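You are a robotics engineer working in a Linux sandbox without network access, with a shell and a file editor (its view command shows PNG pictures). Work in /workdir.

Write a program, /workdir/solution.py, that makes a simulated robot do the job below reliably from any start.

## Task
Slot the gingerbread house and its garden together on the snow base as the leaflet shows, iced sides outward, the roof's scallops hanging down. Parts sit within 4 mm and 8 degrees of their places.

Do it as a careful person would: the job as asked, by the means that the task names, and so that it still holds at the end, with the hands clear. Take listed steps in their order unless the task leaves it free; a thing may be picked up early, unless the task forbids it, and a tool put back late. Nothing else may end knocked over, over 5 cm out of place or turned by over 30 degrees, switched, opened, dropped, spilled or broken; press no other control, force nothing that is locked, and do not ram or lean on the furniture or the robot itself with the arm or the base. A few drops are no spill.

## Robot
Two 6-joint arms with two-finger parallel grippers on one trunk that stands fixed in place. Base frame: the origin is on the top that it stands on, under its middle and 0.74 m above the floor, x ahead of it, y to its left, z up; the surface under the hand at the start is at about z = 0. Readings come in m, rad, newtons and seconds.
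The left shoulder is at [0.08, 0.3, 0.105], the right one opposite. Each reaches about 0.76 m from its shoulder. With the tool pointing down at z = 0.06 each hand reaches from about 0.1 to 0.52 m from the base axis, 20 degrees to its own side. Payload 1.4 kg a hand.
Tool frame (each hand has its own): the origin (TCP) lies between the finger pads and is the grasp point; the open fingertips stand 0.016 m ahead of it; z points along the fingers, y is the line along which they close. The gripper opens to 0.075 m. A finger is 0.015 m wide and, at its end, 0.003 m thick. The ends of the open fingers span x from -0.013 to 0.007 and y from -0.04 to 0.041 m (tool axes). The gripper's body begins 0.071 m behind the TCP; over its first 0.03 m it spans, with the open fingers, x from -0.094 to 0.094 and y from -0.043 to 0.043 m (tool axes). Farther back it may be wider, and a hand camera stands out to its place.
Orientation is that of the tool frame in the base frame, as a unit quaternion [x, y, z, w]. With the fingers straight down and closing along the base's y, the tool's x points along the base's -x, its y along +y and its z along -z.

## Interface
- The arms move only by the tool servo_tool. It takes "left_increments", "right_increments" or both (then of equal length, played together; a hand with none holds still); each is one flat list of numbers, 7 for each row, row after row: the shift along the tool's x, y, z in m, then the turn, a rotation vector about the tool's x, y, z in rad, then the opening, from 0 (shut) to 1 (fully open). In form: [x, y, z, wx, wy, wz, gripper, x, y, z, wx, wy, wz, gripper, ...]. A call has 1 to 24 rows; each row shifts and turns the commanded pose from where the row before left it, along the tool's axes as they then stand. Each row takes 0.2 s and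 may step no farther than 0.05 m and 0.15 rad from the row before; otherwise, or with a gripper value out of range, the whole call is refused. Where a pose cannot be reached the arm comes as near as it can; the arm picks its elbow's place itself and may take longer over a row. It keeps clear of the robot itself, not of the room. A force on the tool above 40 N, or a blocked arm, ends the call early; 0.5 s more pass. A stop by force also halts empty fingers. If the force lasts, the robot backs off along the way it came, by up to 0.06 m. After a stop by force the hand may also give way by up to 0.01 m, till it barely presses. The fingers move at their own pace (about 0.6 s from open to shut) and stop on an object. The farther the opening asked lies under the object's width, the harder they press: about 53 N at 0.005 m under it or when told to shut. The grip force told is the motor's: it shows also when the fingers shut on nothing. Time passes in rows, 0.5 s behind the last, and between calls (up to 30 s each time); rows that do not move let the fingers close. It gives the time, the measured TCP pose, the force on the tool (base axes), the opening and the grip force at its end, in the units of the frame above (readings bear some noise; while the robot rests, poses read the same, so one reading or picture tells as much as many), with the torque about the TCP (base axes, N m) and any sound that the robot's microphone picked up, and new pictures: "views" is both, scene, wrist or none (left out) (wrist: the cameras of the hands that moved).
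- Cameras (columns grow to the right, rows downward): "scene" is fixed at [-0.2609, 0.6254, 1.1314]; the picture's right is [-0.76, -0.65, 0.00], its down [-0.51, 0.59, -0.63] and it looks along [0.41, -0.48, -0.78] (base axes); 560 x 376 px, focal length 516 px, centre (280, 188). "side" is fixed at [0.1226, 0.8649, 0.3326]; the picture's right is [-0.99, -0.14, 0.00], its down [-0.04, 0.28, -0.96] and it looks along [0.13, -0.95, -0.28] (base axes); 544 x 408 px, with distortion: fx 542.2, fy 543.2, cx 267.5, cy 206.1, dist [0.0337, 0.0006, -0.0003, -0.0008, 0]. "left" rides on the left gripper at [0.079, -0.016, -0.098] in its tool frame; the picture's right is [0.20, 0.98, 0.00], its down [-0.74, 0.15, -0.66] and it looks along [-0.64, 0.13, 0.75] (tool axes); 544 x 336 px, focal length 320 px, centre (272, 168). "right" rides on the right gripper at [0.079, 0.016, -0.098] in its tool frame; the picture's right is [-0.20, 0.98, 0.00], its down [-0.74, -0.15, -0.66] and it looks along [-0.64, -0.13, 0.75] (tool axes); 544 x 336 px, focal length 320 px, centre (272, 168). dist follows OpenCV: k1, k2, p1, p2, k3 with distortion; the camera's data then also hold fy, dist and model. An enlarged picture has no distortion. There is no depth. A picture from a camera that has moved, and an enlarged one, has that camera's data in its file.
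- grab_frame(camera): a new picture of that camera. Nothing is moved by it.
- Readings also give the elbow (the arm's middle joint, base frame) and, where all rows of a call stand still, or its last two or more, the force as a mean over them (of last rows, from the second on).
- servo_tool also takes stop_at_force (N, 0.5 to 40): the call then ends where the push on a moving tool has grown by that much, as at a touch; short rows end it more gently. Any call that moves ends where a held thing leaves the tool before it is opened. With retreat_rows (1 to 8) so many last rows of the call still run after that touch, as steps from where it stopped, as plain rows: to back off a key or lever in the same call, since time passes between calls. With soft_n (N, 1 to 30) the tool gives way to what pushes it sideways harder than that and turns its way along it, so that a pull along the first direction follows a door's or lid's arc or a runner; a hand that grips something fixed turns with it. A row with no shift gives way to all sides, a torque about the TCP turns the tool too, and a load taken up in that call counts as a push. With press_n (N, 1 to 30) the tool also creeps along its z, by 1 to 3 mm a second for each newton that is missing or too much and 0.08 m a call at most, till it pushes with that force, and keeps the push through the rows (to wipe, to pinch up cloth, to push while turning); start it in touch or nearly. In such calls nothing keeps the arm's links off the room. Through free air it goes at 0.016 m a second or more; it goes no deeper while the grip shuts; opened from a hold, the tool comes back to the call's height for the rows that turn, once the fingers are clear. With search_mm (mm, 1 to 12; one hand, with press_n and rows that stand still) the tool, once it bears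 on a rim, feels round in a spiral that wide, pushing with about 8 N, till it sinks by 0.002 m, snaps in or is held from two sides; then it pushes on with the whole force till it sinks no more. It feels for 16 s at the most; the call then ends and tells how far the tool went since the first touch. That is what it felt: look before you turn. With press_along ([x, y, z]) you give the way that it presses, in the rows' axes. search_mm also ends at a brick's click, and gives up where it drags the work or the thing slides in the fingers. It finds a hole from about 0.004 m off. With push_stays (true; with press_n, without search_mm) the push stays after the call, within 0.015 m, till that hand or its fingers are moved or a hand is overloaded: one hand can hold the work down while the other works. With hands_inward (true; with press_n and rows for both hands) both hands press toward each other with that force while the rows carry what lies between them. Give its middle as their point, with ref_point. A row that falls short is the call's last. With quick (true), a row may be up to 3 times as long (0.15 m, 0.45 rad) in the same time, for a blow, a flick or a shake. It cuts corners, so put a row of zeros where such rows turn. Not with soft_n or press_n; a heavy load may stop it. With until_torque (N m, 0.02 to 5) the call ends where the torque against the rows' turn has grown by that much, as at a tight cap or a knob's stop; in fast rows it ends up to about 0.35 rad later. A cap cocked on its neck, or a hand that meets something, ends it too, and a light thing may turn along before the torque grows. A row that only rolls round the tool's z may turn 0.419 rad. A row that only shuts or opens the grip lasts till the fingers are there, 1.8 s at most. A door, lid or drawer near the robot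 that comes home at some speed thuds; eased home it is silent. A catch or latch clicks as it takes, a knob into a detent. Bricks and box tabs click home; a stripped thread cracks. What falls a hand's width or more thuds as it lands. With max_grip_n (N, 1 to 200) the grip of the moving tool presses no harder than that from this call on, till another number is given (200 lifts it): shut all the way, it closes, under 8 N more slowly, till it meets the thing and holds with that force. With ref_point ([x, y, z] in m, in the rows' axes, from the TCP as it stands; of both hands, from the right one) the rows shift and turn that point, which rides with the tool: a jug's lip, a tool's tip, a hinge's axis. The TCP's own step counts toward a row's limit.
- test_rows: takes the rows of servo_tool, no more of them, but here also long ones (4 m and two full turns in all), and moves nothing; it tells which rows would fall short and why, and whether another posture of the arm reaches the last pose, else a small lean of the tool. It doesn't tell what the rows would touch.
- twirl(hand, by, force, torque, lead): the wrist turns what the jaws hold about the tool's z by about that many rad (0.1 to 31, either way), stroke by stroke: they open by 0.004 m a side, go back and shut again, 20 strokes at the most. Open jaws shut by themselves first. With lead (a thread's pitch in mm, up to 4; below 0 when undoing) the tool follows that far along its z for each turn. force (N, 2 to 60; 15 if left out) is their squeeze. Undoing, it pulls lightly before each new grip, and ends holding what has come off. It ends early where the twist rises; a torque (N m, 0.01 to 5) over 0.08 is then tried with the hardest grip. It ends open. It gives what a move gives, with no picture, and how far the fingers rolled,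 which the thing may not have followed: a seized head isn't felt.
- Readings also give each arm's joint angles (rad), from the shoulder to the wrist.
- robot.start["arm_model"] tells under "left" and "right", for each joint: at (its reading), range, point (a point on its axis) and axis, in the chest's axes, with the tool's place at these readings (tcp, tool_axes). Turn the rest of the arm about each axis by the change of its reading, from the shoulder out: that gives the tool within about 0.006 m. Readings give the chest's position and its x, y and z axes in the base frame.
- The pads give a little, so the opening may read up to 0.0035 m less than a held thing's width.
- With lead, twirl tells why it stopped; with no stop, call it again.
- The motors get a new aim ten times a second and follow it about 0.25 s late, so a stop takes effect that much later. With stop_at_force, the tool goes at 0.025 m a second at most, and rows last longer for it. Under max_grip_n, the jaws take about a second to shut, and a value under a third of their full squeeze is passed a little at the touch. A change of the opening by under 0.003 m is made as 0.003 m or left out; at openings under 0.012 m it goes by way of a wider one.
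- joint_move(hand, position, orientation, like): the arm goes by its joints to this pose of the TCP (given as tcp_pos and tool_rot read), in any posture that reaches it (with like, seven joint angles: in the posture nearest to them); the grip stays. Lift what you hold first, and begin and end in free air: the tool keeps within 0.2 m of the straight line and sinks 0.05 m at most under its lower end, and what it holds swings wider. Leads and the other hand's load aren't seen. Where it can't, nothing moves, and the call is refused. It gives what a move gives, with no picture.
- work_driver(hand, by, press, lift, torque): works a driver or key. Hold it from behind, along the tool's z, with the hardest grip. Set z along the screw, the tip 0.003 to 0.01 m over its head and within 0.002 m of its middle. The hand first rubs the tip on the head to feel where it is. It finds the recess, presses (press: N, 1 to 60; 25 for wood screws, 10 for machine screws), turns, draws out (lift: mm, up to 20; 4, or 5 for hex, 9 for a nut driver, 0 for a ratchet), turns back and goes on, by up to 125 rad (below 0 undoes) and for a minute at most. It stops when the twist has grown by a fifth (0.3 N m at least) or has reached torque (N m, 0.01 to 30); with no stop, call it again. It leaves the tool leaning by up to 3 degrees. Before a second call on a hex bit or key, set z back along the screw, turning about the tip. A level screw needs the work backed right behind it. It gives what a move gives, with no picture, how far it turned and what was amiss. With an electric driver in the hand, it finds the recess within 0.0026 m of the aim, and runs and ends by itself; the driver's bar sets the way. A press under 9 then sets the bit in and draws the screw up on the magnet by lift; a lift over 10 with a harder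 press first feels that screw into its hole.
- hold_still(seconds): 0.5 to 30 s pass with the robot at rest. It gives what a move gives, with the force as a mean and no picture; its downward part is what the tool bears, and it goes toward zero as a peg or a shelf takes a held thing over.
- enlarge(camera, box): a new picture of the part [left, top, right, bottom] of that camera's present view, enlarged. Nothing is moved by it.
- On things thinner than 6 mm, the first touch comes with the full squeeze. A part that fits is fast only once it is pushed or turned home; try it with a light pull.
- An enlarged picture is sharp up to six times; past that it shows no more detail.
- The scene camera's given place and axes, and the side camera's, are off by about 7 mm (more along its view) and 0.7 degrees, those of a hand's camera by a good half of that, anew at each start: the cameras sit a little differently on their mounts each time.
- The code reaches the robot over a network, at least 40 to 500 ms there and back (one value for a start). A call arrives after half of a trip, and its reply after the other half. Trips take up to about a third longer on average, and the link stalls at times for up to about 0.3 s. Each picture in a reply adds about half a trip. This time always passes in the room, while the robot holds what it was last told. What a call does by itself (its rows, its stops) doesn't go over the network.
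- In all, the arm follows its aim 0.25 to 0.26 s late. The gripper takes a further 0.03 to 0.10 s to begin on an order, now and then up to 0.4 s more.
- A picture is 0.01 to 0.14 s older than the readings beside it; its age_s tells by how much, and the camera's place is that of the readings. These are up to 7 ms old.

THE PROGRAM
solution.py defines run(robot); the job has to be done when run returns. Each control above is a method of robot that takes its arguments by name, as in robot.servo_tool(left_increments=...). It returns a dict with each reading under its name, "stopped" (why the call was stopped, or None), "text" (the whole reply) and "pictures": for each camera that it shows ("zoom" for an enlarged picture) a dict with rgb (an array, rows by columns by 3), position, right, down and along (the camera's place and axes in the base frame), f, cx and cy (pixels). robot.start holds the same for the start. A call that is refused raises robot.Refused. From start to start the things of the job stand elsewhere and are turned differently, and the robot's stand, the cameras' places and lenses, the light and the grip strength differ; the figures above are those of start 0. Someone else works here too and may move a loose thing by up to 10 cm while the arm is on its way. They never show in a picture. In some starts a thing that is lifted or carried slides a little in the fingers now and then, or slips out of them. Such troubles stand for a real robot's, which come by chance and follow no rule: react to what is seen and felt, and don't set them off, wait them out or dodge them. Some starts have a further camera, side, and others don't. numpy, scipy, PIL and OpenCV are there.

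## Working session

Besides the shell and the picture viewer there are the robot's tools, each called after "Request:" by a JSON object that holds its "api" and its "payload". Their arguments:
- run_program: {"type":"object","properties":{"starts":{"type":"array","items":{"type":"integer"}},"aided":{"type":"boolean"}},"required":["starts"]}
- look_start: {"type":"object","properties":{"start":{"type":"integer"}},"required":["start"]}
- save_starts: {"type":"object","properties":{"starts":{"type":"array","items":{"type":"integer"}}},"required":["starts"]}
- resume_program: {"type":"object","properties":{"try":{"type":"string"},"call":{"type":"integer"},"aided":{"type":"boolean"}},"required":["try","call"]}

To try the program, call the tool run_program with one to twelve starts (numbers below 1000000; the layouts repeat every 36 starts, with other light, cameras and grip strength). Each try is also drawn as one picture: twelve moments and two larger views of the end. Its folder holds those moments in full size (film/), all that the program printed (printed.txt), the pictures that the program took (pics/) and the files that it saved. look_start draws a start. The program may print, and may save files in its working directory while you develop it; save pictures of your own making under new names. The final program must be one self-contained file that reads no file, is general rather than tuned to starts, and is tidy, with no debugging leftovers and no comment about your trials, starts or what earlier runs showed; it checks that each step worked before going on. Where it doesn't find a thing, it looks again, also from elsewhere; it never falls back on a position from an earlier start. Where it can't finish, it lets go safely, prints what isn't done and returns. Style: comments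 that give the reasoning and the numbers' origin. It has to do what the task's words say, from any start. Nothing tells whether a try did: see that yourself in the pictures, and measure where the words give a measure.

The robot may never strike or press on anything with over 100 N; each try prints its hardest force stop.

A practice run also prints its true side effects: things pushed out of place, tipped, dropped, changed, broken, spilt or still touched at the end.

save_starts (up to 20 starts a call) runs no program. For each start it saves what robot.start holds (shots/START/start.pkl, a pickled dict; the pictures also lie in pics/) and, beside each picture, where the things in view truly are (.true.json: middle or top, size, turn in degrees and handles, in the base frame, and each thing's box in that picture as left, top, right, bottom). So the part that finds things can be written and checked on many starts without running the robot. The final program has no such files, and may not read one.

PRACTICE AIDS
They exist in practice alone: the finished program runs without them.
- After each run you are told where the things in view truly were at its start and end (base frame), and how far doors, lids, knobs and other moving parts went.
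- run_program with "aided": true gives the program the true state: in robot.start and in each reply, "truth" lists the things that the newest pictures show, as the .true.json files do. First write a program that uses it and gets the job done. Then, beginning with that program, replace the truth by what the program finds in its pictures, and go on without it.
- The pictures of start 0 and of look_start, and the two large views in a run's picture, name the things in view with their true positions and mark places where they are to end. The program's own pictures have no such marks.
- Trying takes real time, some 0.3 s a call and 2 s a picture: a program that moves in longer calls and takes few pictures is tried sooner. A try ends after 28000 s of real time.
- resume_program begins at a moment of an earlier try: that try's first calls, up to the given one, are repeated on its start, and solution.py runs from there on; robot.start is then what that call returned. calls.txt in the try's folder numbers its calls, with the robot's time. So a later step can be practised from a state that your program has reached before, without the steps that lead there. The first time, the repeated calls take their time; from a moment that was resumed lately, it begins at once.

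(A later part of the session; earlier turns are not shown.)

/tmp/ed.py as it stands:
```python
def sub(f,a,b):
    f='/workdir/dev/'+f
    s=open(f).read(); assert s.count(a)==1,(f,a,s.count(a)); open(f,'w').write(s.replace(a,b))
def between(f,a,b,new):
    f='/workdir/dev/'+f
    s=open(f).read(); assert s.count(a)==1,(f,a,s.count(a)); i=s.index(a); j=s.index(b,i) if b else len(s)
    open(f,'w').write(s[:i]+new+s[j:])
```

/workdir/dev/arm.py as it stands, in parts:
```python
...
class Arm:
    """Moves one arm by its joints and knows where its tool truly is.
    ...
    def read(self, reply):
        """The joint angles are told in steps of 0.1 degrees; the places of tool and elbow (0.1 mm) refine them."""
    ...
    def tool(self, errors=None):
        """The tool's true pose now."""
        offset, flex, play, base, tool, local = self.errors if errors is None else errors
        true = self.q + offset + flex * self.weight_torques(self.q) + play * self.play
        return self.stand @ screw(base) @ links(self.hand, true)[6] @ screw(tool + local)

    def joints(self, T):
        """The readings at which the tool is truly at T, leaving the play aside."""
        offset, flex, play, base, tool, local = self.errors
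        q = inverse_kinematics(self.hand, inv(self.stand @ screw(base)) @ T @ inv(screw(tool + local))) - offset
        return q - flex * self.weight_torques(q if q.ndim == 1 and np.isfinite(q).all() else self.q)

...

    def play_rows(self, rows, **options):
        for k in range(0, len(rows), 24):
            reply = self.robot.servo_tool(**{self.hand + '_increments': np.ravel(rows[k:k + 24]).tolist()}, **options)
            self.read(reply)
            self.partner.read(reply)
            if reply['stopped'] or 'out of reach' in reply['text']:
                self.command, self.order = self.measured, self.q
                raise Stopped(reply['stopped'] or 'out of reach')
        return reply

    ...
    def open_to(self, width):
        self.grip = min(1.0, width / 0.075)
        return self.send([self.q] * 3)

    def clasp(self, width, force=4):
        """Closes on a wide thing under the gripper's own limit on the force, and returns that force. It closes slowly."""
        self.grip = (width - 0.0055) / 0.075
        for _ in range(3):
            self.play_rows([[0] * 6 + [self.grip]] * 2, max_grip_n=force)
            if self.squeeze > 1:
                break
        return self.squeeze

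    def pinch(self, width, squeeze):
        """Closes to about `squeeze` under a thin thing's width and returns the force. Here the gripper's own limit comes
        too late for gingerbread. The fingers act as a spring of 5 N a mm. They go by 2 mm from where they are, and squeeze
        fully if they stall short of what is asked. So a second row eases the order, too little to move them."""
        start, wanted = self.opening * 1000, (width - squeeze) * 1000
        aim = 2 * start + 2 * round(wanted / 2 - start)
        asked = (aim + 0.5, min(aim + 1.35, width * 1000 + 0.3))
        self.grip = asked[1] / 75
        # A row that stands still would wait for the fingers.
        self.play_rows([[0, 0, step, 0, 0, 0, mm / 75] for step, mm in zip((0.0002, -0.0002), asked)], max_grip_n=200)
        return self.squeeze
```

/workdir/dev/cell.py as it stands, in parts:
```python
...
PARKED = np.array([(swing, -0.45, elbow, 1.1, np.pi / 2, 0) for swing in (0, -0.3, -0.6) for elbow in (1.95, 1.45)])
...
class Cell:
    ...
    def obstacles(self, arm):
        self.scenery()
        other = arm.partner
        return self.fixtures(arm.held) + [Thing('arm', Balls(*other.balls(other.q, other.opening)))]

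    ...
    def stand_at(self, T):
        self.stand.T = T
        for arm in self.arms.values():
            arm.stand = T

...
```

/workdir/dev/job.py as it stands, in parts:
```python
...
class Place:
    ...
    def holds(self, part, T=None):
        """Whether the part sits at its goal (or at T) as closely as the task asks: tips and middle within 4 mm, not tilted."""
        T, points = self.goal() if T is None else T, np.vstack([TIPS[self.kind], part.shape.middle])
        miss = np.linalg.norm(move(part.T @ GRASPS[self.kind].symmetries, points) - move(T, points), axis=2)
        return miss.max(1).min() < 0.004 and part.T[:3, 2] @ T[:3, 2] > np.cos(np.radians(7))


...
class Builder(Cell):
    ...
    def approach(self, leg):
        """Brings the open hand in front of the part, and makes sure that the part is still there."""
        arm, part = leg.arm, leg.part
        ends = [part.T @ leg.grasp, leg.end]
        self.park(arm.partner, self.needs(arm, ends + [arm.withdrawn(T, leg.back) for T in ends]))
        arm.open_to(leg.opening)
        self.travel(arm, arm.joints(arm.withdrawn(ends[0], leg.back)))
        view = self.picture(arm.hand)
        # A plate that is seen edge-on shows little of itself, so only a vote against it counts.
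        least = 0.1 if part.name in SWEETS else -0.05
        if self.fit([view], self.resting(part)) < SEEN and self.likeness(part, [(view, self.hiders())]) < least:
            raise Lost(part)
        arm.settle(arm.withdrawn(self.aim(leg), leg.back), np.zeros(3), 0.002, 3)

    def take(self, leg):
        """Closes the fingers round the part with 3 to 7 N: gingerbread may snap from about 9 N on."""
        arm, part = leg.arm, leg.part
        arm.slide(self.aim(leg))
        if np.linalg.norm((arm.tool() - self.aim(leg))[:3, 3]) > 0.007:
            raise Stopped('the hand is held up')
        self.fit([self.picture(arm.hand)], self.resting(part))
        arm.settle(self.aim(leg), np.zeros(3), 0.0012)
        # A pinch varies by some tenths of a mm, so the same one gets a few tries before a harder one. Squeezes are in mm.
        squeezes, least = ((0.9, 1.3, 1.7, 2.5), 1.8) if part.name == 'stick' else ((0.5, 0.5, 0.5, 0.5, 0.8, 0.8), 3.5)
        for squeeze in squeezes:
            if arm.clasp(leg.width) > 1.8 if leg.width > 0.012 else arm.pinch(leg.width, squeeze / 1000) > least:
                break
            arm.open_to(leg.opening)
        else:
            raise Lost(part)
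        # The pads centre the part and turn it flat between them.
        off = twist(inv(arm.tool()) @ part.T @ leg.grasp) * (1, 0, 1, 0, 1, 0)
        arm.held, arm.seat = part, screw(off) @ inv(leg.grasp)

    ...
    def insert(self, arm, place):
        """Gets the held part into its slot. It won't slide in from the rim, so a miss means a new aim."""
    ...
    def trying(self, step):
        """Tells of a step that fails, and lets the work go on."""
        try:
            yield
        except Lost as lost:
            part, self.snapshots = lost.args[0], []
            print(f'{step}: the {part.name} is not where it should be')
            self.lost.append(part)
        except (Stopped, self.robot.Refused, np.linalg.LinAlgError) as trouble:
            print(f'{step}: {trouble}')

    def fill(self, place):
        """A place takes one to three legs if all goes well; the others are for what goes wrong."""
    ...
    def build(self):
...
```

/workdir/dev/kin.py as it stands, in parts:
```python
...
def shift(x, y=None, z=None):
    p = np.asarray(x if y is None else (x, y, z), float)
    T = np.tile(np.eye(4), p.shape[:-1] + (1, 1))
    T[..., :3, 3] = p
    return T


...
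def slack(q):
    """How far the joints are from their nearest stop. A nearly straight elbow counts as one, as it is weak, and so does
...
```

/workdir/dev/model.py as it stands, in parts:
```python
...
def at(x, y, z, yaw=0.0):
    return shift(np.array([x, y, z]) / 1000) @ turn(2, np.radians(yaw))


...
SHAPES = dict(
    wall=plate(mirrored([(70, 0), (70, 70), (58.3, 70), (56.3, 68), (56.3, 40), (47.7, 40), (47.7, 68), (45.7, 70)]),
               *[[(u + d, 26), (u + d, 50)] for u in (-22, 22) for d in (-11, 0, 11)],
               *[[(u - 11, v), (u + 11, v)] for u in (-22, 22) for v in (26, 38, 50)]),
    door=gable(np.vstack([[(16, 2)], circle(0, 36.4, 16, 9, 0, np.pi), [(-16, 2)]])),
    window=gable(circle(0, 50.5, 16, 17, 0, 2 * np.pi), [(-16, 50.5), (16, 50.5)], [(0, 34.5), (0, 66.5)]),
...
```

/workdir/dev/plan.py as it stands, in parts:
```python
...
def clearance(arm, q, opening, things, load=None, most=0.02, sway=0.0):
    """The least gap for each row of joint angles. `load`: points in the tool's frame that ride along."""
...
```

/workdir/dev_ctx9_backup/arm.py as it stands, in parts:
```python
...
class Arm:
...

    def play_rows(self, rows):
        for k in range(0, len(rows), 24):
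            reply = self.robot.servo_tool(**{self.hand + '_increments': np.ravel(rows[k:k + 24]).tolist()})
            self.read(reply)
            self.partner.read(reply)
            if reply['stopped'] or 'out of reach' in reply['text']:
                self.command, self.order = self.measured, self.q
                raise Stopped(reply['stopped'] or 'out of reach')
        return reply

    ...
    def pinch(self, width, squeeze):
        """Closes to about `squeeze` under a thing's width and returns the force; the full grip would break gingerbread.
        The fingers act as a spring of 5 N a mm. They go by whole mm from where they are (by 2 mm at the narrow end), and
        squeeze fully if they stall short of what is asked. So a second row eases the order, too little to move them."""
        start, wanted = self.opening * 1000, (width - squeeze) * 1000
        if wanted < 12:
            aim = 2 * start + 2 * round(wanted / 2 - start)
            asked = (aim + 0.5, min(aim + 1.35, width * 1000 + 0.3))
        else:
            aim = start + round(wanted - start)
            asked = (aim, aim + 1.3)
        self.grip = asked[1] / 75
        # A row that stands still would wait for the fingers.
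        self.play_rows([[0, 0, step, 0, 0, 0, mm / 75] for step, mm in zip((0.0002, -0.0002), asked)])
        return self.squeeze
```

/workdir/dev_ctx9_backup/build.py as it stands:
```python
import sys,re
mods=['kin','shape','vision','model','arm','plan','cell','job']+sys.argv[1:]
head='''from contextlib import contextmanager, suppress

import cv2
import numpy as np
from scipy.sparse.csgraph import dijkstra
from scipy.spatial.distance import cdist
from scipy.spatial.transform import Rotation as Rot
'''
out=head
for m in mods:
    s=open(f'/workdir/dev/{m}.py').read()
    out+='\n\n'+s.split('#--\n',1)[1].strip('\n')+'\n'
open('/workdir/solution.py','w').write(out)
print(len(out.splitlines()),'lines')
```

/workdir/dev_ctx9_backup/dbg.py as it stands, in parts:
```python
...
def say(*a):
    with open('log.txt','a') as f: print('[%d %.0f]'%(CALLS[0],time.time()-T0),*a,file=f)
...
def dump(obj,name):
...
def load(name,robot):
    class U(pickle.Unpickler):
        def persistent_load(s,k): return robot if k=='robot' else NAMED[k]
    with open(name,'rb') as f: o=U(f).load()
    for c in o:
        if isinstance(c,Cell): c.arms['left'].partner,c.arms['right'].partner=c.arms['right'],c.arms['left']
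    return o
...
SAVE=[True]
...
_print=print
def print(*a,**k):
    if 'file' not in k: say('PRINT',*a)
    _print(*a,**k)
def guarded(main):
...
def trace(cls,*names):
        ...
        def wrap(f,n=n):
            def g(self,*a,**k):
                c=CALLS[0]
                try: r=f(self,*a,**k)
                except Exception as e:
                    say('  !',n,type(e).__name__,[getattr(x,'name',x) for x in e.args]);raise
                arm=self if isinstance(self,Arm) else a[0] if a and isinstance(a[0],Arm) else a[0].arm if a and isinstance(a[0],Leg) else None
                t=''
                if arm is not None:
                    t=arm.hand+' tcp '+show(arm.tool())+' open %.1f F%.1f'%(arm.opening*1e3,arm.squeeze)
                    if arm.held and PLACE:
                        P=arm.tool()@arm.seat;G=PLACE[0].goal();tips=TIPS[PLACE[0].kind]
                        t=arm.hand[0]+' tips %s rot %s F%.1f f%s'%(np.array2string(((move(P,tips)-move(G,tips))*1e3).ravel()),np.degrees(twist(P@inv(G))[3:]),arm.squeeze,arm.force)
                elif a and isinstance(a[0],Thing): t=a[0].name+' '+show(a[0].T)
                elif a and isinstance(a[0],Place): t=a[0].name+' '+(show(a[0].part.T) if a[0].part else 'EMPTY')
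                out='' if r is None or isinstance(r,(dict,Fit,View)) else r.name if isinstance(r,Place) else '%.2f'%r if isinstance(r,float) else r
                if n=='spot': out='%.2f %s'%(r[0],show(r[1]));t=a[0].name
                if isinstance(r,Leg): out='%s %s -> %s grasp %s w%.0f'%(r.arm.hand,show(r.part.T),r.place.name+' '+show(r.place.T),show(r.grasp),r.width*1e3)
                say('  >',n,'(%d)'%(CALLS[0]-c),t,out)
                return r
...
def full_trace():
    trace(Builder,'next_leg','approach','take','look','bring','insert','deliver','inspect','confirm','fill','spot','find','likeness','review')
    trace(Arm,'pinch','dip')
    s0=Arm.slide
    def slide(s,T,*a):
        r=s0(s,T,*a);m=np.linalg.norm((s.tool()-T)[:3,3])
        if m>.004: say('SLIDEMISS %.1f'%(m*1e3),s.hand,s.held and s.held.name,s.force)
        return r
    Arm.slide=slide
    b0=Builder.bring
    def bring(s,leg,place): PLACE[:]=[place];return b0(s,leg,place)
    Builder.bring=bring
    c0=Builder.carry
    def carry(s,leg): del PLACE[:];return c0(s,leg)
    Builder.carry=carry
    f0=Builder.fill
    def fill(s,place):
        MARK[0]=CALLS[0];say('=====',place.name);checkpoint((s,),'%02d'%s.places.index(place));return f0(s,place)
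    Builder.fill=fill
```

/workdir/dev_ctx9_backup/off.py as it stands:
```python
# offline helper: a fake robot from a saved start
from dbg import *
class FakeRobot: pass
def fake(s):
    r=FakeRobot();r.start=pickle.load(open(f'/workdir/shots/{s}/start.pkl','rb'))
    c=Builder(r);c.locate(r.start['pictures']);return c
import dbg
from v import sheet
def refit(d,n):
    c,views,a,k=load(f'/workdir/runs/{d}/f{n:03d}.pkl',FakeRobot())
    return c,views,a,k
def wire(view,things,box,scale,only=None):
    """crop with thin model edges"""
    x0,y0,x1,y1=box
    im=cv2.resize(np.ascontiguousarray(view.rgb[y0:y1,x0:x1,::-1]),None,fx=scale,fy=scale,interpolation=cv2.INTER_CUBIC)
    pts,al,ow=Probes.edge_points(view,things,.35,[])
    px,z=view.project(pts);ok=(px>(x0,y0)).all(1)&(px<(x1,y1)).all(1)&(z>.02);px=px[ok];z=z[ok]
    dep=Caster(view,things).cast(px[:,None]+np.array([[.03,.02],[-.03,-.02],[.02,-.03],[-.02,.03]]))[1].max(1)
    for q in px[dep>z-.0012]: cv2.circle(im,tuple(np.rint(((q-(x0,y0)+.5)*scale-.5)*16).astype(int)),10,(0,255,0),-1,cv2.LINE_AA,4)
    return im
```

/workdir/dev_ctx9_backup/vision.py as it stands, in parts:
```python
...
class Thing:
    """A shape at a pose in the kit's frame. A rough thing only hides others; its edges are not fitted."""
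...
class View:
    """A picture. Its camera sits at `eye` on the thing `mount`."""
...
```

```bash
cd /workdir/dev; cat > /tmp/e5.py <<'E'
import sys; sys.path.insert(0,'/tmp')
from ed import *
old=open('/workdir/dev_ctx9_backup/arm.py').read()
between('arm.py','    def clasp(self',None,old[old.index('    def pinch(self'):])
sub('arm.py','def play_rows(self, rows, **options):','def play_rows(self, rows):')
sub('arm.py','.tolist()}, **options)','.tolist()})')
sub('arm.py','''and returns the force; the full grip would break gingerbread.
        The fingers act''','''and returns the force. The full grip would break gingerbread,
        and so may the first touch under max_grip_n. The fingers act''')
sub('arm.py',''' as a spring of 5 N a mm. They go by whole mm from where they are (by 2 mm at the narrow end), and
        squeeze fully if they stall short of what is asked. So a second row eases the order, too little to move them."""''',''' as a spring of 5 N a mm. They go by whole mm from
        where they are (by 2 mm at the narrow end), and squeeze hard if they stall short of what is asked.
        So a second row eases the order, too little to move them."""''')
sub('arm.py','asked = (aim, aim + 1.3)','asked = (aim + 0.1, aim + 1.4)')
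between('job.py','''        # A pinch varies by some tenths''','''                break
            arm.open_to(leg.opening)
        else:''','''        # Squeezes are in mm. A pinch varies by some tenths, so the same one gets a few tries before a harder one.
        # A gumdrop tapers, so it is felt for in steps. It and the stick are light, and need less force.
        if part.name in ('gumdrop', 'stick'):
            squeezes, least = (1, 1.5, 2, 2, 2.5, 3), 1.8
        elif leg.width < 0.0075:
            squeezes, least = (0.5, 0.5, 0.5, 0.5, 0.8, 0.8), 3.5
        else:
            squeezes, least = (0.7, 0.7, 1.1, 1.1, 1.1, 1.4), 2.8
        for squeeze in squeezes:
            if arm.pinch(leg.width, squeeze / 1000) > least:
''')
E
python3 /tmp/e5.py; sed -n '/def pinch/,$p' arm.py; cat > x.py <<'E'
from dbg import *
#--
full_trace()
run=guarded(run)
E
sed -i "s/'likeness','review')/'likeness','review','straighten','lift')/" dbg.py; python3 build.py dbg x; python3 -m pyflakes /workdir/solution.py 2>&1 | head
```

```text
    def pinch(self, width, squeeze):
        """Closes to about `squeeze` under a thing's width and returns the force. The full grip would break gingerbread,
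        and so may the first touch under max_grip_n. The fingers act as a spring of 5 N a mm. They go by whole mm from
        where they are (by 2 mm at the narrow end), and squeeze hard if they stall short of what is asked.
        So a second row eases the order, too little to move them."""
        start, wanted = self.opening * 1000, (width - squeeze) * 1000
        if wanted < 12:
            aim = 2 * start + 2 * round(wanted / 2 - start)
            asked = (aim + 0.5, min(aim + 1.35, width * 1000 + 0.3))
        else:
            aim = start + round(wanted - start)
            asked = (aim + 0.1, aim + 1.4)
        self.grip = asked[1] / 75
        # A row that stands still would wait for the fingers.
        self.play_rows([[0, 0, step, 0, 0, 0, mm / 75] for step, mm in zip((0.0002, -0.0002), asked)])
        return self.squeeze
2212 lines
python3.13: No module named pyflakes
```

Request:
{"api": "run_program", "payload": {"starts": [0,1,2,16,6,7]}}

```text
start 0: the program ran to its end; ended at 171 s after 76 calls; force stops 0; side effects: none; picture: runs/053_start0/film.png
truly, at the start (base frame, m): gingerbread side wall middle [0.24, 0.25, 0.047], turned -90.0 degrees; gingerbread side wall middle [0.31, 0.25, 0.047], turned -90.0 degrees; gingerbread door gable middle [0.4, -0.2, 0.071], turned -90.0 degrees; gingerbread window gable middle [0.475, -0.2, 0.071], turned -90.0 degrees; gingerbread roof panel middle [0.39, 0.25, 0.045], turned -90.0 degrees; gingerbread roof panel middle [0.465, 0.25, 0.045], turned -90.0 degrees; gingerbread ridge strip middle [0.3, 0.392, 0.026], turned -90.0 degrees; gingerbread chimney middle [0.29, -0.421, 0.01], turned -2.0 degrees; gumdrop middle [0.371, -0.233, 0.02], turned -55.0 degrees; peppermint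 stick middle [0.385, -0.345, 0.042], turned -90.0 degrees; gingerbread fence middle [0.24, -0.155, 0.03], turned -90.0 degrees; gumdrop middle [0.486, -0.354, 0.02], turned -74.0 degrees; peppermint stick middle [0.455, -0.345, 0.042], turned -90.0 degrees; gingerbread fence middle [0.24, -0.245, 0.03], turned -90.0 degrees; gingerbread fir tree middle [0.32, -0.155, 0.05], turned -90.0 degrees; gingerbread man middle [0.32, -0.24, 0.047], turned -90.0 degrees
truly, at the end (base frame, m): gingerbread side wall middle [0.24, 0.25, 0.047], turned -90.0 degrees; gingerbread side wall middle [0.344, 0.25, 0.025], turned -90.0 degrees; gingerbread door gable middle [0.4, -0.2, 0.071], turned -90.0 degrees; gingerbread window gable middle [0.475, -0.2, 0.071], turned -90.0 degrees; gingerbread roof panel middle [0.39, 0.25, 0.045], turned -90.0 degrees; gingerbread roof panel middle [0.465, 0.25, 0.045], turned -90.0 degrees; gingerbread ridge strip middle [0.3, 0.392, 0.026], turned -90.0 degrees; gingerbread chimney middle [0.29, -0.421, 0.01], turned -2.0 degrees; gumdrop middle [0.371, -0.233, 0.02], turned -54.0 degrees; peppermint stick middle [0.385, -0.345, 0.042], turned -90.0 degrees; gingerbread fence middle [0.24, -0.155, 0.03], turned -90.0 degrees; gumdrop middle [0.486, -0.354, 0.02], turned -74.0 degrees; peppermint stick middle [0.455, -0.345, 0.042], turned -90.0 degrees; gingerbread fence middle [0.24, -0.245, 0.03], turned -90.0 degrees; gingerbread fir tree middle [0.32, -0.155, 0.05], turned -90.0 degrees; gingerbread man middle [0.32, -0.24, 0.047], turned -90.0 degrees
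     ~^^^^^^^^^^^^^
  File "solution.py", line 1981, in fill
    end = self.carry(leg)
  File "solution.py", line 2203, in carry
    def carry(s,leg): del PLACE[:];return c0(s,leg)
                                          ~~^^^^^^^
  File "solution.py", line 1932, in carry
    place = self.deliver(leg)
  File "solution.py", line 2170, in g
    try: r=f(self,*a,**k)
           ~^^^^^^^^^^^^^
  File "solution.py", line 1918, in deliver
    self.bring(leg, place, count > 0)
    ~~~~~~~~~~^^^^^^^^^^^^^^^^^^^^^^^
TypeError: full_trace.<locals>.bring() takes 3 positional arguments but 4 were given

start 1: the program ran to its end; ended at 178 s after 73 calls; force stops 0; side effects: none; picture: runs/053_start1/film.png
truly, at the start (base frame, m): gingerbread side wall middle [0.24, 0.25, 0.047], turned -90.0 degrees; gingerbread side wall middle [0.31, 0.25, 0.047], turned -90.0 degrees; gingerbread door gable middle [0.4, -0.2, 0.071], turned -90.0 degrees; gingerbread window gable middle [0.475, -0.2, 0.071], turned -90.0 degrees; gingerbread roof panel middle [0.39, 0.25, 0.045], turned -90.0 degrees; gingerbread roof panel middle [0.465, 0.25, 0.045], turned -90.0 degrees; gingerbread ridge strip middle [0.3, 0.392, 0.026], turned -90.0 degrees; gingerbread chimney middle [0.22, -0.331, 0.027], turned 45.0 degrees; gumdrop middle [0.278, -0.219, 0.02], turned -85.0 degrees; peppermint stick middle [0.385, -0.345, 0.042], turned -90.0 degrees; gingerbread fence middle [0.24, -0.155, 0.03], turned -90.0 degrees; gumdrop middle [0.367, -0.204, 0.02], turned 131.0 degrees; peppermint stick middle [0.455, -0.345, 0.042], turned -90.0 degrees; gingerbread fence middle [0.24, -0.245, 0.03], turned -90.0 degrees; gingerbread fir tree middle [0.32, -0.155, 0.05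], turned -90.0 degrees; gingerbread man middle [0.32, -0.24, 0.047], turned -90.0 degrees
truly, at the end (base frame, m): gingerbread side wall middle [0.24, 0.25, 0.047], turned -90.0 degrees; gingerbread side wall middle [0.344, 0.252, 0.025], turned -90.0 degrees; gingerbread door gable middle [0.4, -0.2, 0.071], turned -90.0 degrees; gingerbread window gable middle [0.475, -0.2, 0.071], turned -90.0 degrees; gingerbread roof panel middle [0.39, 0.25, 0.045], turned -90.0 degrees; gingerbread roof panel middle [0.465, 0.25, 0.045], turned -90.0 degrees; gingerbread ridge strip middle [0.3, 0.392, 0.026], turned -90.0 degrees; gingerbread chimney middle [0.22, -0.331, 0.027], turned 45.0 degrees; gumdrop middle [0.278, -0.219, 0.02], turned -84.0 degrees; peppermint stick middle [0.385, -0.345, 0.042], turned -90.0 degrees; gingerbread fence middle [0.24, -0.155, 0.03], turned -90.0 degrees; gumdrop middle [0.367, -0.204, 0.02], turned 131.0 degrees; peppermint stick middle [0.455, -0.345, 0.042], turned -90.0 degrees; gingerbread fence middle [0.24, -0.245, 0.03], turned -90.0 degrees; gingerbread fir tree middle [0.32, -0.155, 0.05], turned -90.0 degrees; gingerbread man middle [0.32, -0.24, 0.047], turned -90.0 degrees
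     ~^^^^^^^^^^^^^
  File "solution.py", line 1981, in fill
    end = self.carry(leg)
  File "solution.py", line 2203, in carry
    def carry(s,leg): del PLACE[:];return c0(s,leg)
                                          ~~^^^^^^^
  File "solution.py", line 1932, in carry
    place = self.deliver(leg)
  File "solution.py", line 2170, in g
    try: r=f(self,*a,**k)
           ~^^^^^^^^^^^^^
  File "solution.py", line 1918, in deliver
    self.bring(leg, place, count > 0)
    ~~~~~~~~~~^^^^^^^^^^^^^^^^^^^^^^^
TypeError: full_trace.<locals>.bring() takes 3 positional arguments but 4 were given

start 2: the program ran to its end; ended at 394 s after 128 calls; force stops 0; side effects: none; picture: runs/053_start2/film.png
truly, at the start (base frame, m): gingerbread side wall middle [0.19, 0.15, 0.047], turned -90.0 degrees; gingerbread side wall middle [0.26, 0.15, 0.047], turned -90.0 degrees; gingerbread door gable middle [0.35, -0.3, 0.071], turned -90.0 degrees; gingerbread window gable middle [0.429, -0.293, 0.071], turned -90.0 degrees; gingerbread roof panel middle [0.34, 0.15, 0.045], turned -90.0 degrees; gingerbread roof panel middle [0.415, 0.15, 0.045], turned -90.0 degrees; gingerbread ridge strip middle [0.25, 0.292, 0.026], turned -90.0 degrees; gingerbread chimney middle [0.285, -0.472, 0.027], turned -79.0 degrees; gumdrop middle [0.238, -0.348, 0.02], turned -142.0 degrees; peppermint stick middle [0.335, -0.445, 0.042], turned -90.0 degrees; gingerbread fence middle [0.19, -0.255, 0.03], turned -90.0 degrees; gumdrop middle [0.302, -0.287, 0.02], turned -14.0 degrees; peppermint stick middle [0.405, -0.445, 0.042], turned -90.0 degrees; gingerbread fence middle [0.19, -0.345, 0.03], turned -90.0 degrees; gingerbread fir tree middle [0.27, -0.255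, 0.05], turned -90.0 degrees; gingerbread man middle [0.27, -0.34, 0.047], turned -90.0 degrees
truly, at the end (base frame, m): gingerbread side wall middle [0.19, 0.148, 0.047], turned -90.0 degrees; gingerbread side wall middle [0.26, 0.15, 0.047], turned -90.0 degrees; gingerbread door gable middle [0.35, -0.3, 0.071], turned -90.0 degrees; gingerbread window gable middle [0.429, -0.293, 0.071], turned -90.0 degrees; gingerbread roof panel middle [0.34, 0.15, 0.045], turned -90.0 degrees; gingerbread roof panel middle [0.415, 0.15, 0.045], turned -90.0 degrees; gingerbread ridge strip middle [0.25, 0.292, 0.026], turned -90.0 degrees; gingerbread chimney middle [0.285, -0.472, 0.027], turned -79.0 degrees; gumdrop middle [0.238, -0.348, 0.02], turned -142.0 degrees; peppermint stick middle [0.335, -0.445, 0.042], turned -90.0 degrees; gingerbread fence middle [0.19, -0.255, 0.03], turned -90.0 degrees; gumdrop middle [0.302, -0.287, 0.02], turned -14.0 degrees; peppermint stick middle [0.405, -0.445, 0.042], turned -90.0 degrees; gingerbread fence middle [0.19, -0.345, 0.03], turned -90.0 degrees; gingerbread fir tree middle [0.27, -0.255, 0.05], turned -90.0 degrees; gingerbread man middle [0.27, -0.34, 0.047], turned -90.0 degrees
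     ~^^^^^^^^^^^^^
  File "solution.py", line 1981, in fill
    end = self.carry(leg)
  File "solution.py", line 2203, in carry
    def carry(s,leg): del PLACE[:];return c0(s,leg)
                                          ~~^^^^^^^
  File "solution.py", line 1932, in carry
    place = self.deliver(leg)
  File "solution.py", line 2170, in g
    try: r=f(self,*a,**k)
           ~^^^^^^^^^^^^^
  File "solution.py", line 1918, in deliver
    self.bring(leg, place, count > 0)
    ~~~~~~~~~~^^^^^^^^^^^^^^^^^^^^^^^
TypeError: full_trace.<locals>.bring() takes 3 positional arguments but 4 were given

start 16: the program ran to its end; ended at 172 s after 77 calls; force stops 0; side effects: none; picture: runs/053_start16/film.png
truly, at the start (base frame, m): gingerbread side wall middle [0.24, 0.3, 0.047], turned -90.0 degrees; gingerbread side wall middle [0.31, 0.3, 0.047], turned -90.0 degrees; gingerbread door gable middle [0.4, -0.15, 0.071], turned -90.0 degrees; gingerbread window gable middle [0.475, -0.15, 0.071], turned -90.0 degrees; gingerbread roof panel middle [0.39, 0.3, 0.045], turned -90.0 degrees; gingerbread roof panel middle [0.465, 0.3, 0.045], turned -90.0 degrees; gingerbread ridge strip middle [0.3, 0.442, 0.026], turned -90.0 degrees; gingerbread chimney middle [0.183, -0.124, 0.01], turned 86.0 degrees; gumdrop middle [0.49, -0.354, 0.011], turned 12.0 degrees; peppermint stick middle [0.385, -0.295, 0.042], turned -90.0 degrees; gingerbread fence middle [0.24, -0.105, 0.03], turned -90.0 degrees; gumdrop middle [0.363, -0.247, 0.02], turned -12.0 degrees; peppermint stick middle [0.455, -0.295, 0.042], turned -90.0 degrees; gingerbread fence middle [0.24, -0.195, 0.03], turned -90.0 degrees; gingerbread fir tree middle [0.32, -0.105, 0.05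], turned -90.0 degrees; gingerbread man middle [0.32, -0.19, 0.047], turned -90.0 degrees
truly, at the end (base frame, m): gingerbread side wall middle [0.24, 0.3, 0.047], turned -90.0 degrees; gingerbread side wall middle [0.344, 0.3, 0.025], turned -90.0 degrees; gingerbread door gable middle [0.4, -0.15, 0.071], turned -90.0 degrees; gingerbread window gable middle [0.475, -0.15, 0.071], turned -90.0 degrees; gingerbread roof panel middle [0.39, 0.3, 0.045], turned -90.0 degrees; gingerbread roof panel middle [0.465, 0.3, 0.045], turned -90.0 degrees; gingerbread ridge strip middle [0.3, 0.442, 0.026], turned -90.0 degrees; gingerbread chimney middle [0.183, -0.124, 0.01], turned 86.0 degrees; gumdrop middle [0.49, -0.354, 0.011], turned 12.0 degrees; peppermint stick middle [0.385, -0.295, 0.042], turned -90.0 degrees; gingerbread fence middle [0.24, -0.105, 0.03], turned -90.0 degrees; gumdrop middle [0.363, -0.247, 0.02], turned -12.0 degrees; peppermint stick middle [0.455, -0.295, 0.042], turned -90.0 degrees; gingerbread fence middle [0.24, -0.195, 0.03], turned -90.0 degrees; gingerbread fir tree middle [0.32, -0.105, 0.05], turned -90.0 degrees; gingerbread man middle [0.32, -0.19, 0.047], turned -90.0 degrees
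     ~^^^^^^^^^^^^^
  File "solution.py", line 1981, in fill
    end = self.carry(leg)
  File "solution.py", line 2203, in carry
    def carry(s,leg): del PLACE[:];return c0(s,leg)
                                          ~~^^^^^^^
  File "solution.py", line 1932, in carry
    place = self.deliver(leg)
  File "solution.py", line 2170, in g
    try: r=f(self,*a,**k)
           ~^^^^^^^^^^^^^
  File "solution.py", line 1918, in deliver
    self.bring(leg, place, count > 0)
    ~~~~~~~~~~^^^^^^^^^^^^^^^^^^^^^^^
TypeError: full_trace.<locals>.bring() takes 3 positional arguments but 4 were given

start 6: the program ran to its end; ended at 161 s after 75 calls; force stops 0; side effects: none; picture: runs/053_start6/film.png
truly, at the start (base frame, m): gingerbread side wall middle [0.24, 0.25, 0.047], turned -90.0 degrees; gingerbread side wall middle [0.31, 0.25, 0.047], turned -90.0 degrees; gingerbread door gable middle [0.4, -0.2, 0.071], turned -90.0 degrees; gingerbread window gable middle [0.475, -0.2, 0.071], turned -90.0 degrees; gingerbread roof panel middle [0.39, 0.25, 0.045], turned -90.0 degrees; gingerbread roof panel middle [0.465, 0.25, 0.045], turned -90.0 degrees; gingerbread ridge strip middle [0.3, 0.392, 0.026], turned -90.0 degrees; gingerbread chimney middle [0.452, -0.31, 0.027], turned -139.0 degrees; gumdrop middle [0.201, -0.137, 0.011], turned 70.0 degrees; peppermint stick middle [0.385, -0.345, 0.042], turned -90.0 degrees; gingerbread fence middle [0.24, -0.155, 0.03], turned -90.0 degrees; gumdrop middle [0.28, -0.121, 0.02], turned 37.0 degrees; peppermint stick middle [0.455, -0.345, 0.042], turned -90.0 degrees; gingerbread fence middle [0.24, -0.245, 0.03], turned -90.0 degrees; gingerbread fir tree middle [0.32, -0.155, 0.05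], turned -90.0 degrees; gingerbread man middle [0.32, -0.24, 0.047], turned -90.0 degrees
truly, at the end (base frame, m): gingerbread side wall middle [0.24, 0.25, 0.047], turned -90.0 degrees; gingerbread side wall middle [0.341, 0.251, 0.02], turned -89.0 degrees; gingerbread door gable middle [0.4, -0.2, 0.071], turned -90.0 degrees; gingerbread window gable middle [0.475, -0.2, 0.071], turned -90.0 degrees; gingerbread roof panel middle [0.39, 0.25, 0.045], turned -90.0 degrees; gingerbread roof panel middle [0.465, 0.25, 0.045], turned -90.0 degrees; gingerbread ridge strip middle [0.3, 0.392, 0.026], turned -90.0 degrees; gingerbread chimney middle [0.452, -0.31, 0.027], turned -139.0 degrees; gumdrop middle [0.201, -0.137, 0.011], turned 70.0 degrees; peppermint stick middle [0.385, -0.345, 0.042], turned -90.0 degrees; gingerbread fence middle [0.24, -0.155, 0.03], turned -90.0 degrees; gumdrop middle [0.28, -0.121, 0.02], turned 38.0 degrees; peppermint stick middle [0.455, -0.345, 0.042], turned -90.0 degrees; gingerbread fence middle [0.24, -0.245, 0.03], turned -90.0 degrees; gingerbread fir tree middle [0.32, -0.155, 0.05], turned -90.0 degrees; gingerbread man middle [0.32, -0.24, 0.047], turned -90.0 degrees
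     ~^^^^^^^^^^^^^
  File "solution.py", line 1981, in fill
    end = self.carry(leg)
  File "solution.py", line 2203, in carry
    def carry(s,leg): del PLACE[:];return c0(s,leg)
                                          ~~^^^^^^^
  File "solution.py", line 1932, in carry
    place = self.deliver(leg)
  File "solution.py", line 2170, in g
    try: r=f(self,*a,**k)
           ~^^^^^^^^^^^^^
  File "solution.py", line 1918, in deliver
    self.bring(leg, place, count > 0)
    ~~~~~~~~~~^^^^^^^^^^^^^^^^^^^^^^^
TypeError: full_trace.<locals>.bring() takes 3 positional arguments but 4 were given

start 7: the program ran to its end; ended at 160 s after 74 calls; force stops 0; side effects: none; picture: runs/053_start7/film.png
truly, at the start (base frame, m): gingerbread side wall middle [0.24, 0.25, 0.047], turned -90.0 degrees; gingerbread side wall middle [0.31, 0.25, 0.047], turned -90.0 degrees; gingerbread door gable middle [0.4, -0.2, 0.071], turned -90.0 degrees; gingerbread window gable middle [0.475, -0.2, 0.071], turned -90.0 degrees; gingerbread roof panel middle [0.39, 0.25, 0.045], turned -90.0 degrees; gingerbread roof panel middle [0.465, 0.25, 0.045], turned -90.0 degrees; gingerbread ridge strip middle [0.3, 0.392, 0.026], turned -90.0 degrees; gingerbread chimney middle [0.178, -0.19, 0.01], turned 81.0 degrees; gumdrop middle [0.359, -0.208, 0.02], turned 23.0 degrees; peppermint stick middle [0.385, -0.345, 0.042], turned -90.0 degrees; gingerbread fence middle [0.24, -0.155, 0.03], turned -90.0 degrees; gumdrop middle [0.276, -0.183, 0.02], turned -109.0 degrees; peppermint stick middle [0.455, -0.345, 0.042], turned -90.0 degrees; gingerbread fence middle [0.24, -0.245, 0.03], turned -90.0 degrees; gingerbread fir tree middle [0.32, -0.155, 0.05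], turned -90.0 degrees; gingerbread man middle [0.32, -0.24, 0.047], turned -90.0 degrees
truly, at the end (base frame, m): gingerbread side wall middle [0.24, 0.25, 0.047], turned -90.0 degrees; gingerbread side wall middle [0.343, 0.251, 0.025], turned -90.0 degrees; gingerbread door gable middle [0.4, -0.2, 0.071], turned -90.0 degrees; gingerbread window gable middle [0.475, -0.2, 0.071], turned -90.0 degrees; gingerbread roof panel middle [0.39, 0.25, 0.045], turned -90.0 degrees; gingerbread roof panel middle [0.465, 0.25, 0.045], turned -90.0 degrees; gingerbread ridge strip middle [0.3, 0.392, 0.026], turned -90.0 degrees; gingerbread chimney middle [0.178, -0.19, 0.01], turned 81.0 degrees; gumdrop middle [0.359, -0.208, 0.02], turned 23.0 degrees; peppermint stick middle [0.385, -0.345, 0.042], turned -90.0 degrees; gingerbread fence middle [0.24, -0.155, 0.03], turned -90.0 degrees; gumdrop middle [0.276, -0.183, 0.02], turned -109.0 degrees; peppermint stick middle [0.455, -0.345, 0.042], turned -90.0 degrees; gingerbread fence middle [0.24, -0.245, 0.03], turned -90.0 degrees; gingerbread fir tree middle [0.32, -0.155, 0.05], turned -90.0 degrees; gingerbread man middle [0.32, -0.24, 0.047], turned -90.0 degrees
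     ~^^^^^^^^^^^^^
  File "solution.py", line 1981, in fill
    end = self.carry(leg)
  File "solution.py", line 2203, in carry
    def carry(s,leg): del PLACE[:];return c0(s,leg)
                                          ~~^^^^^^^
  File "solution.py", line 1932, in carry
    place = self.deliver(leg)
  File "solution.py", line 2170, in g
    try: r=f(self,*a,**k)
           ~^^^^^^^^^^^^^
  File "solution.py", line 1918, in deliver
    self.bring(leg, place, count > 0)
    ~~~~~~~~~~^^^^^^^^^^^^^^^^^^^^^^^
TypeError: full_trace.<locals>.bring() takes 3 positional arguments but 4 were given
```

```bash
cd /workdir/dev; sed -i 's/def bring(s,leg,place): PLACE\[:\]=\[place\];return b0(s,leg,place)/def bring(s,leg,place,*a): PLACE[:]=[place];return b0(s,leg,place,*a)/' dbg.py
python3 - <<'E'
import sys; sys.path.insert(0,'/tmp')
from ed import *
sub('job.py','except (Stopped, self.robot.Refused, np.linalg.LinAlgError) as trouble:','except (Stopped, self.robot.Refused, ValueError) as trouble:  # the last comes from a fit that breaks down')
sub('dbg.py',"say('  !',n,type(e).__name__,[getattr(x,'name',x) for x in e.args]);raise","say('  !',n,type(e).__name__,[getattr(x,'name',x) for x in e.args],traceback.format_exc() if isinstance(e,ValueError) else '');raise")
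E
python3 build.py dbg x; rm -rf /workdir/runs/053_*; df -h /workdir | tail -1
cat > /tmp/smoke.py <<'E'
# runs bring/lift/straighten etc. against a robot that just echoes, to catch plain Python errors
import sys,os,warnings; os.makedirs('/tmp/smoke',exist_ok=True); os.chdir('/tmp/smoke'); sys.path.insert(0,'/workdir/dev'); warnings.simplefilter('ignore')
from off import *
import dbg
dbg.SAVE[0]=False
FakeRobot.Refused=KeyError
r=FakeRobot();r.start=pickle.load(open('/workdir/shots/0/start.pkl','rb'))
full_trace()
c=Builder(r);c.stand_at(shift(.05,.1,0))
for hand,arm in c.arms.items(): arm.q=PARKED[0].copy()
c.lost=[]
c.parts+= [Thing('chimney',SHAPES['chimney'],at(300,-300,9)),Thing('gumdrop',SHAPES['gumdrop'],at(371,-233,9)),Thing('gumdrop',SHAPES['gumdrop'],at(486,-354,9))]
def send(s,commands):
    s.order=np.array(commands[-1])
    if len(commands)==1 or True: s.q=s.order-s.FRICTION*s.heading
    s.opening=s.grip*.075
Arm.send=send
def follow(s,path): s.q=np.array(path[-1]);s.order=s.q
Arm.follow=follow
Arm.relax=lambda s:None
def open_to(s,w): s.grip=w/.075;s.opening=w;s.squeeze=0
Arm.open_to=open_to
def pinch(s,w,q): s.opening=w;s.squeeze=5;return 5
Arm.pinch=pinch
Arm.settle=lambda s,T,*a:s.follow([s.joints(T)])
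Arm.align=lambda s,T,*a:s.follow([s.joints(T)])
Arm.dip=lambda s,d,p:s.follow([s.joints(shift(0,0,-d)@s.tool())])
Cell.picture=lambda s,h,p=None:View(r.start['pictures'][h],s.arms[h].body,s.arms[h].eye)
Cell.fit=lambda s,*a,**k:.8
N=[0]
def polish(s,focus,sn):
    if focus.thing.name=='ridge' and N[0]==0: N[0]=1;focus.thing.T=shift(.003,0,0)@focus.thing.T
    return .8
Cell.polish=polish
Cell.wake=lambda s:None
Cell.survey=lambda s:None
open('log.txt','w')
c.build()
print([p.name for p in c.places if not(p.part and p.holds(p.part,p.T))])
E
time python3 /tmp/smoke.py; grep -c . /tmp/smoke/log.txt; grep "straighten\|!" /tmp/smoke/log.txt | head; tail -12 /tmp/smoke/log.txt | cut -c1-200
```

```text
2212 lines
/dev/vda        252G   12G   70G  14% /
[]
286
[0 34]   ! bring NoWay ['no free way'] 
[0 41]   ! bring NoWay ['no free way'] 
[0 49]   ! bring NoWay ['no free way'] 
[0 55]   ! bring NoWay ['no free way'] 
[0 87]   > straighten (0) ridge [395.   25.  133.3] [-0.  0.  0.] True
[0 88]   > straighten (0) ridge [395.   25.  133.3] [-0.  0.  0.] False
[0 86]   > look (0) r tips [-0. -0.  4. -0. -0.  4.] rot [-0.  0. -0.] F5.0 f[ 0.2  0.4 -0.1] 0.80
[0 86]   > insert (0) r tips [-0. -0.  4. -0. -0.  4.] rot [-0.  0. -0.] F5.0 f[ 0.2  0.4 -0.1] True
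[0 86]   > deliver (0) r tips [-0. -0.  4. -0. -0.  4.] rot [-0.  0. -0.] F5.0 f[ 0.2  0.4 -0.1] right fence
[0 86]   > inspect (0) right tcp [238.  -35.   83.2] [-180.    0.  -90.] open 21.0 F0.0 
[0 86]   > fill (0) right fence [238. -35.  17.] [0. 0. 0.] 
[0 87]   > review (0)  
[0 87]   > approach (0) right tcp [348.5  25.  172.6] [179.7  15.3 179.9] open 50.0 F0.0 
[0 87]   > take (0) r tips [160.   60.  116.3 160.   60.  116.3] rot [-0.  0.  0.] F5.0 f[ 0.2  0.4 -0.1] 
[0 87]   > straighten (0) ridge [395.   25.  133.3] [-0.  0.  0.] True
[0 88]   > review (0)  
[0 88]   > straighten (0) ridge [395.   25.  133.3] [-0.  0.  0.] False
[0 88] PRINT []
real	1m29.036s
user	2m0.458s
sys	0m1.387s
```

```bash
grep -B6 -A4 "! bring" /tmp/smoke/log.txt | sed -E 's/ +/ /g; s/\[ /[/g' | cut -c1-170 | head -40
```

```text
[0 26] ===== left stick
[0 26] CHECKPOINT 10 call 0
[0 29] > next_leg (0) left stick EMPTY right [385. -345. 12.] [0. 0. 0.] -> left stick [302. 51. 17.] [0. 0. 0.] grasp [1.5 2.6 47.2] [-180. -30. -120.] w10
[0 29] > approach (0) right tcp [395.8 -326.2 91.5] [180. -30. -120.] open 24.0 F0.0 
[0 29] > take (0) right tcp [386.5 -342.4 59.2] [180. -30. -120.] open 10.0 F5.0 
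[0 29] > lift (0) right tcp [386.5 -342.4 88.5] [-180. -30. -120.] open 10.0 F5.0 
[0 34] ! bring NoWay ['no free way'] 
[0 41] ! bring NoWay ['no free way'] 
[0 41] > look (0) r tips [-0. 0. 29. -0. 0. 29.] rot [0. 0. -0.] F5.0 f[0.2 0.4 -0.1] 0.80
[0 41] > bring (0) r tips [-0. 0. 29. -0. 0. 29.] rot [0. 0. -0.] F5.0 f[0.2 0.4 -0.1] 
[0 41] > look (0) r tips [-0. 0. 22. -0. 0. 22.] rot [0. 0. -0.] F5.0 f[0.2 0.4 -0.1] 0.80
[0 41] > look (0) r tips [-0. 0. 15. -0. 0. 15.] rot [0. 0. -0.] F5.0 f[0.2 0.4 -0.1] 0.80
--
[0 41] > insert (0) r tips [-0. 0. 0.7 -0. 0. 0.7] rot [0. 0. -0.] F5.0 f[0.2 0.4 -0.1] True
[0 41] > deliver (0) r tips [-0. 0. 0.7 -0. 0. 0.7] rot [0. 0. -0.] F5.0 f[0.2 0.4 -0.1] origin
[0 44] > next_leg (0) left stick EMPTY right [385. -345. 12.] [0. 0. 0.] -> left stick [302. 51. 17.] [0. 0. 0.] grasp [1.5 2.6 47.2] [-180. -30. -120.] w10
[0 44] > approach (0) right tcp [395.8 -326.2 91.5] [180. -30. -120.] open 24.0 F0.0 
[0 44] > take (0) right tcp [386.5 -342.4 59.2] [180. -30. -120.] open 10.0 F5.0 
[0 44] > lift (0) right tcp [386.5 -342.4 88.5] [-180. -30. -120.] open 10.0 F5.0 
[0 49] ! bring NoWay ['no free way'] 
[0 55] ! bring NoWay ['no free way'] 
[0 55] > look (0) r tips [-0. 0. 29. -0. 0. 29.] rot [0. 0. -0.] F5.0 f[0.2 0.4 -0.1] 0.80
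[0 55] > bring (0) r tips [-0. 0. 29. -0. 0. 29.] rot [0. 0. -0.] F5.0 f[0.2 0.4 -0.1] 
[0 55] > look (0) r tips [-0. 0. 22. -0. 0. 22.] rot [0. 0. -0.] F5.0 f[0.2 0.4 -0.1] 0.80
[0 55] > look (0) r tips [-0. 0. 15. -0. 0. 15.] rot [0. 0. -0.] F5.0 f[0.2 0.4 -0.1] 0.80
```

```bash
cd /tmp/smoke; cat > /tmp/s2.py <<'E'
src=open('/tmp/smoke.py').read()
exec(src[:src.index("open('log.txt','w')")])
n,(c,)=load('/tmp/smoke/c_10.pkl',r)
import cell
t0=Cell.travel
def travel(s,arm,goal,margin=.012):
    try: return t0(s,arm,goal,margin)
    except NoWay:
        print('NOWAY',arm.hand,arm.q*57.3,goal*57.3,slack(arm.q),slack(goal),'partner',arm.partner.q*57.3)
        th=s.obstacles(arm)
        for q in (arm.q,goal): print([(t.name,round(float(clearance(arm,q[None],arm.opening,[t],arm.load())[0])*1e3,1)) for t in th if clearance(arm,q[None],arm.opening,[t],arm.load())[0]<.0199])
        q=np.linspace(arm.q,goal,12);print(clearance(arm,q,arm.opening,th,arm.load())*1e3)
        raise KeyboardInterrupt
Cell.travel=travel
try: c.fill(c.places[10])
except KeyboardInterrupt: pass
E
python3 /tmp/s2.py
```

```text
NOWAY right [ -6.3  20.4  99.   73.4 117.5 -63.2] [ 74.9  16.1 104.7  67.5 119.1 -72.9] 0.25440898463354533 0.35798663628393657 partner [  0.  -25.8 111.7  63.   90.    0. ]
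[('board', 14.3)]
[('base', 13.9), ('wall', 17.3), ('roof', 14.2)]
[ 14.3  20.   20.   20.   20.   -1.8 -25.  -25.  -25.  -12.2   0.   13.9]
```

```bash
cd /tmp/smoke; cat > /tmp/s3.py <<'E'
# collects route problems
import sys
src=open('/tmp/smoke.py').read()
sx,sy=map(float,sys.argv[1].split(','))
exec(src[:src.index("open('log.txt','w')")].replace('shift(.05,.1,0)','shift(sx,sy,0)'))
import cell,plan
P=[];r0=cell.route
def route_(arm,goal,things,load,margin=.012):
    t=time.time();w=r0(arm,goal,things,load,margin);t=time.time()-t
    if w is None or t>.5:
        dump((arm,goal,things,load,margin),'/tmp/smoke/r_%s_%03d.pkl'%(sys.argv[1],len(P)));P.append(1)
        _print('%s%.1f'%('FAIL' if w is None else '',t),end=' ',flush=True)
    return w
import builtins;_print=builtins.print
cell.route=route_
c.build()
E
rm -f r_*; (python3 /tmp/s3.py 0.05,0.1 >/tmp/o1.txt 2>&1 & python3 /tmp/s3.py 0,0 > /tmp/o2.txt 2>&1; wait); cat /tmp/o1.txt /tmp/o2.txt; ls r_* | wc -l
```

```text
FAIL8.7 FAIL9.6 FAIL9.5 FAIL8.8 2.0 1.1 1.8 1.2 FAIL9.7 FAIL7.0 2.2 7.4 0.7 1.2 FAIL7.7 front gumdrop: no free way
1.0 FAIL4.8 0.7 FAIL6.5 FAIL6.7 FAIL6.6 FAIL6.7 2.6 23
```

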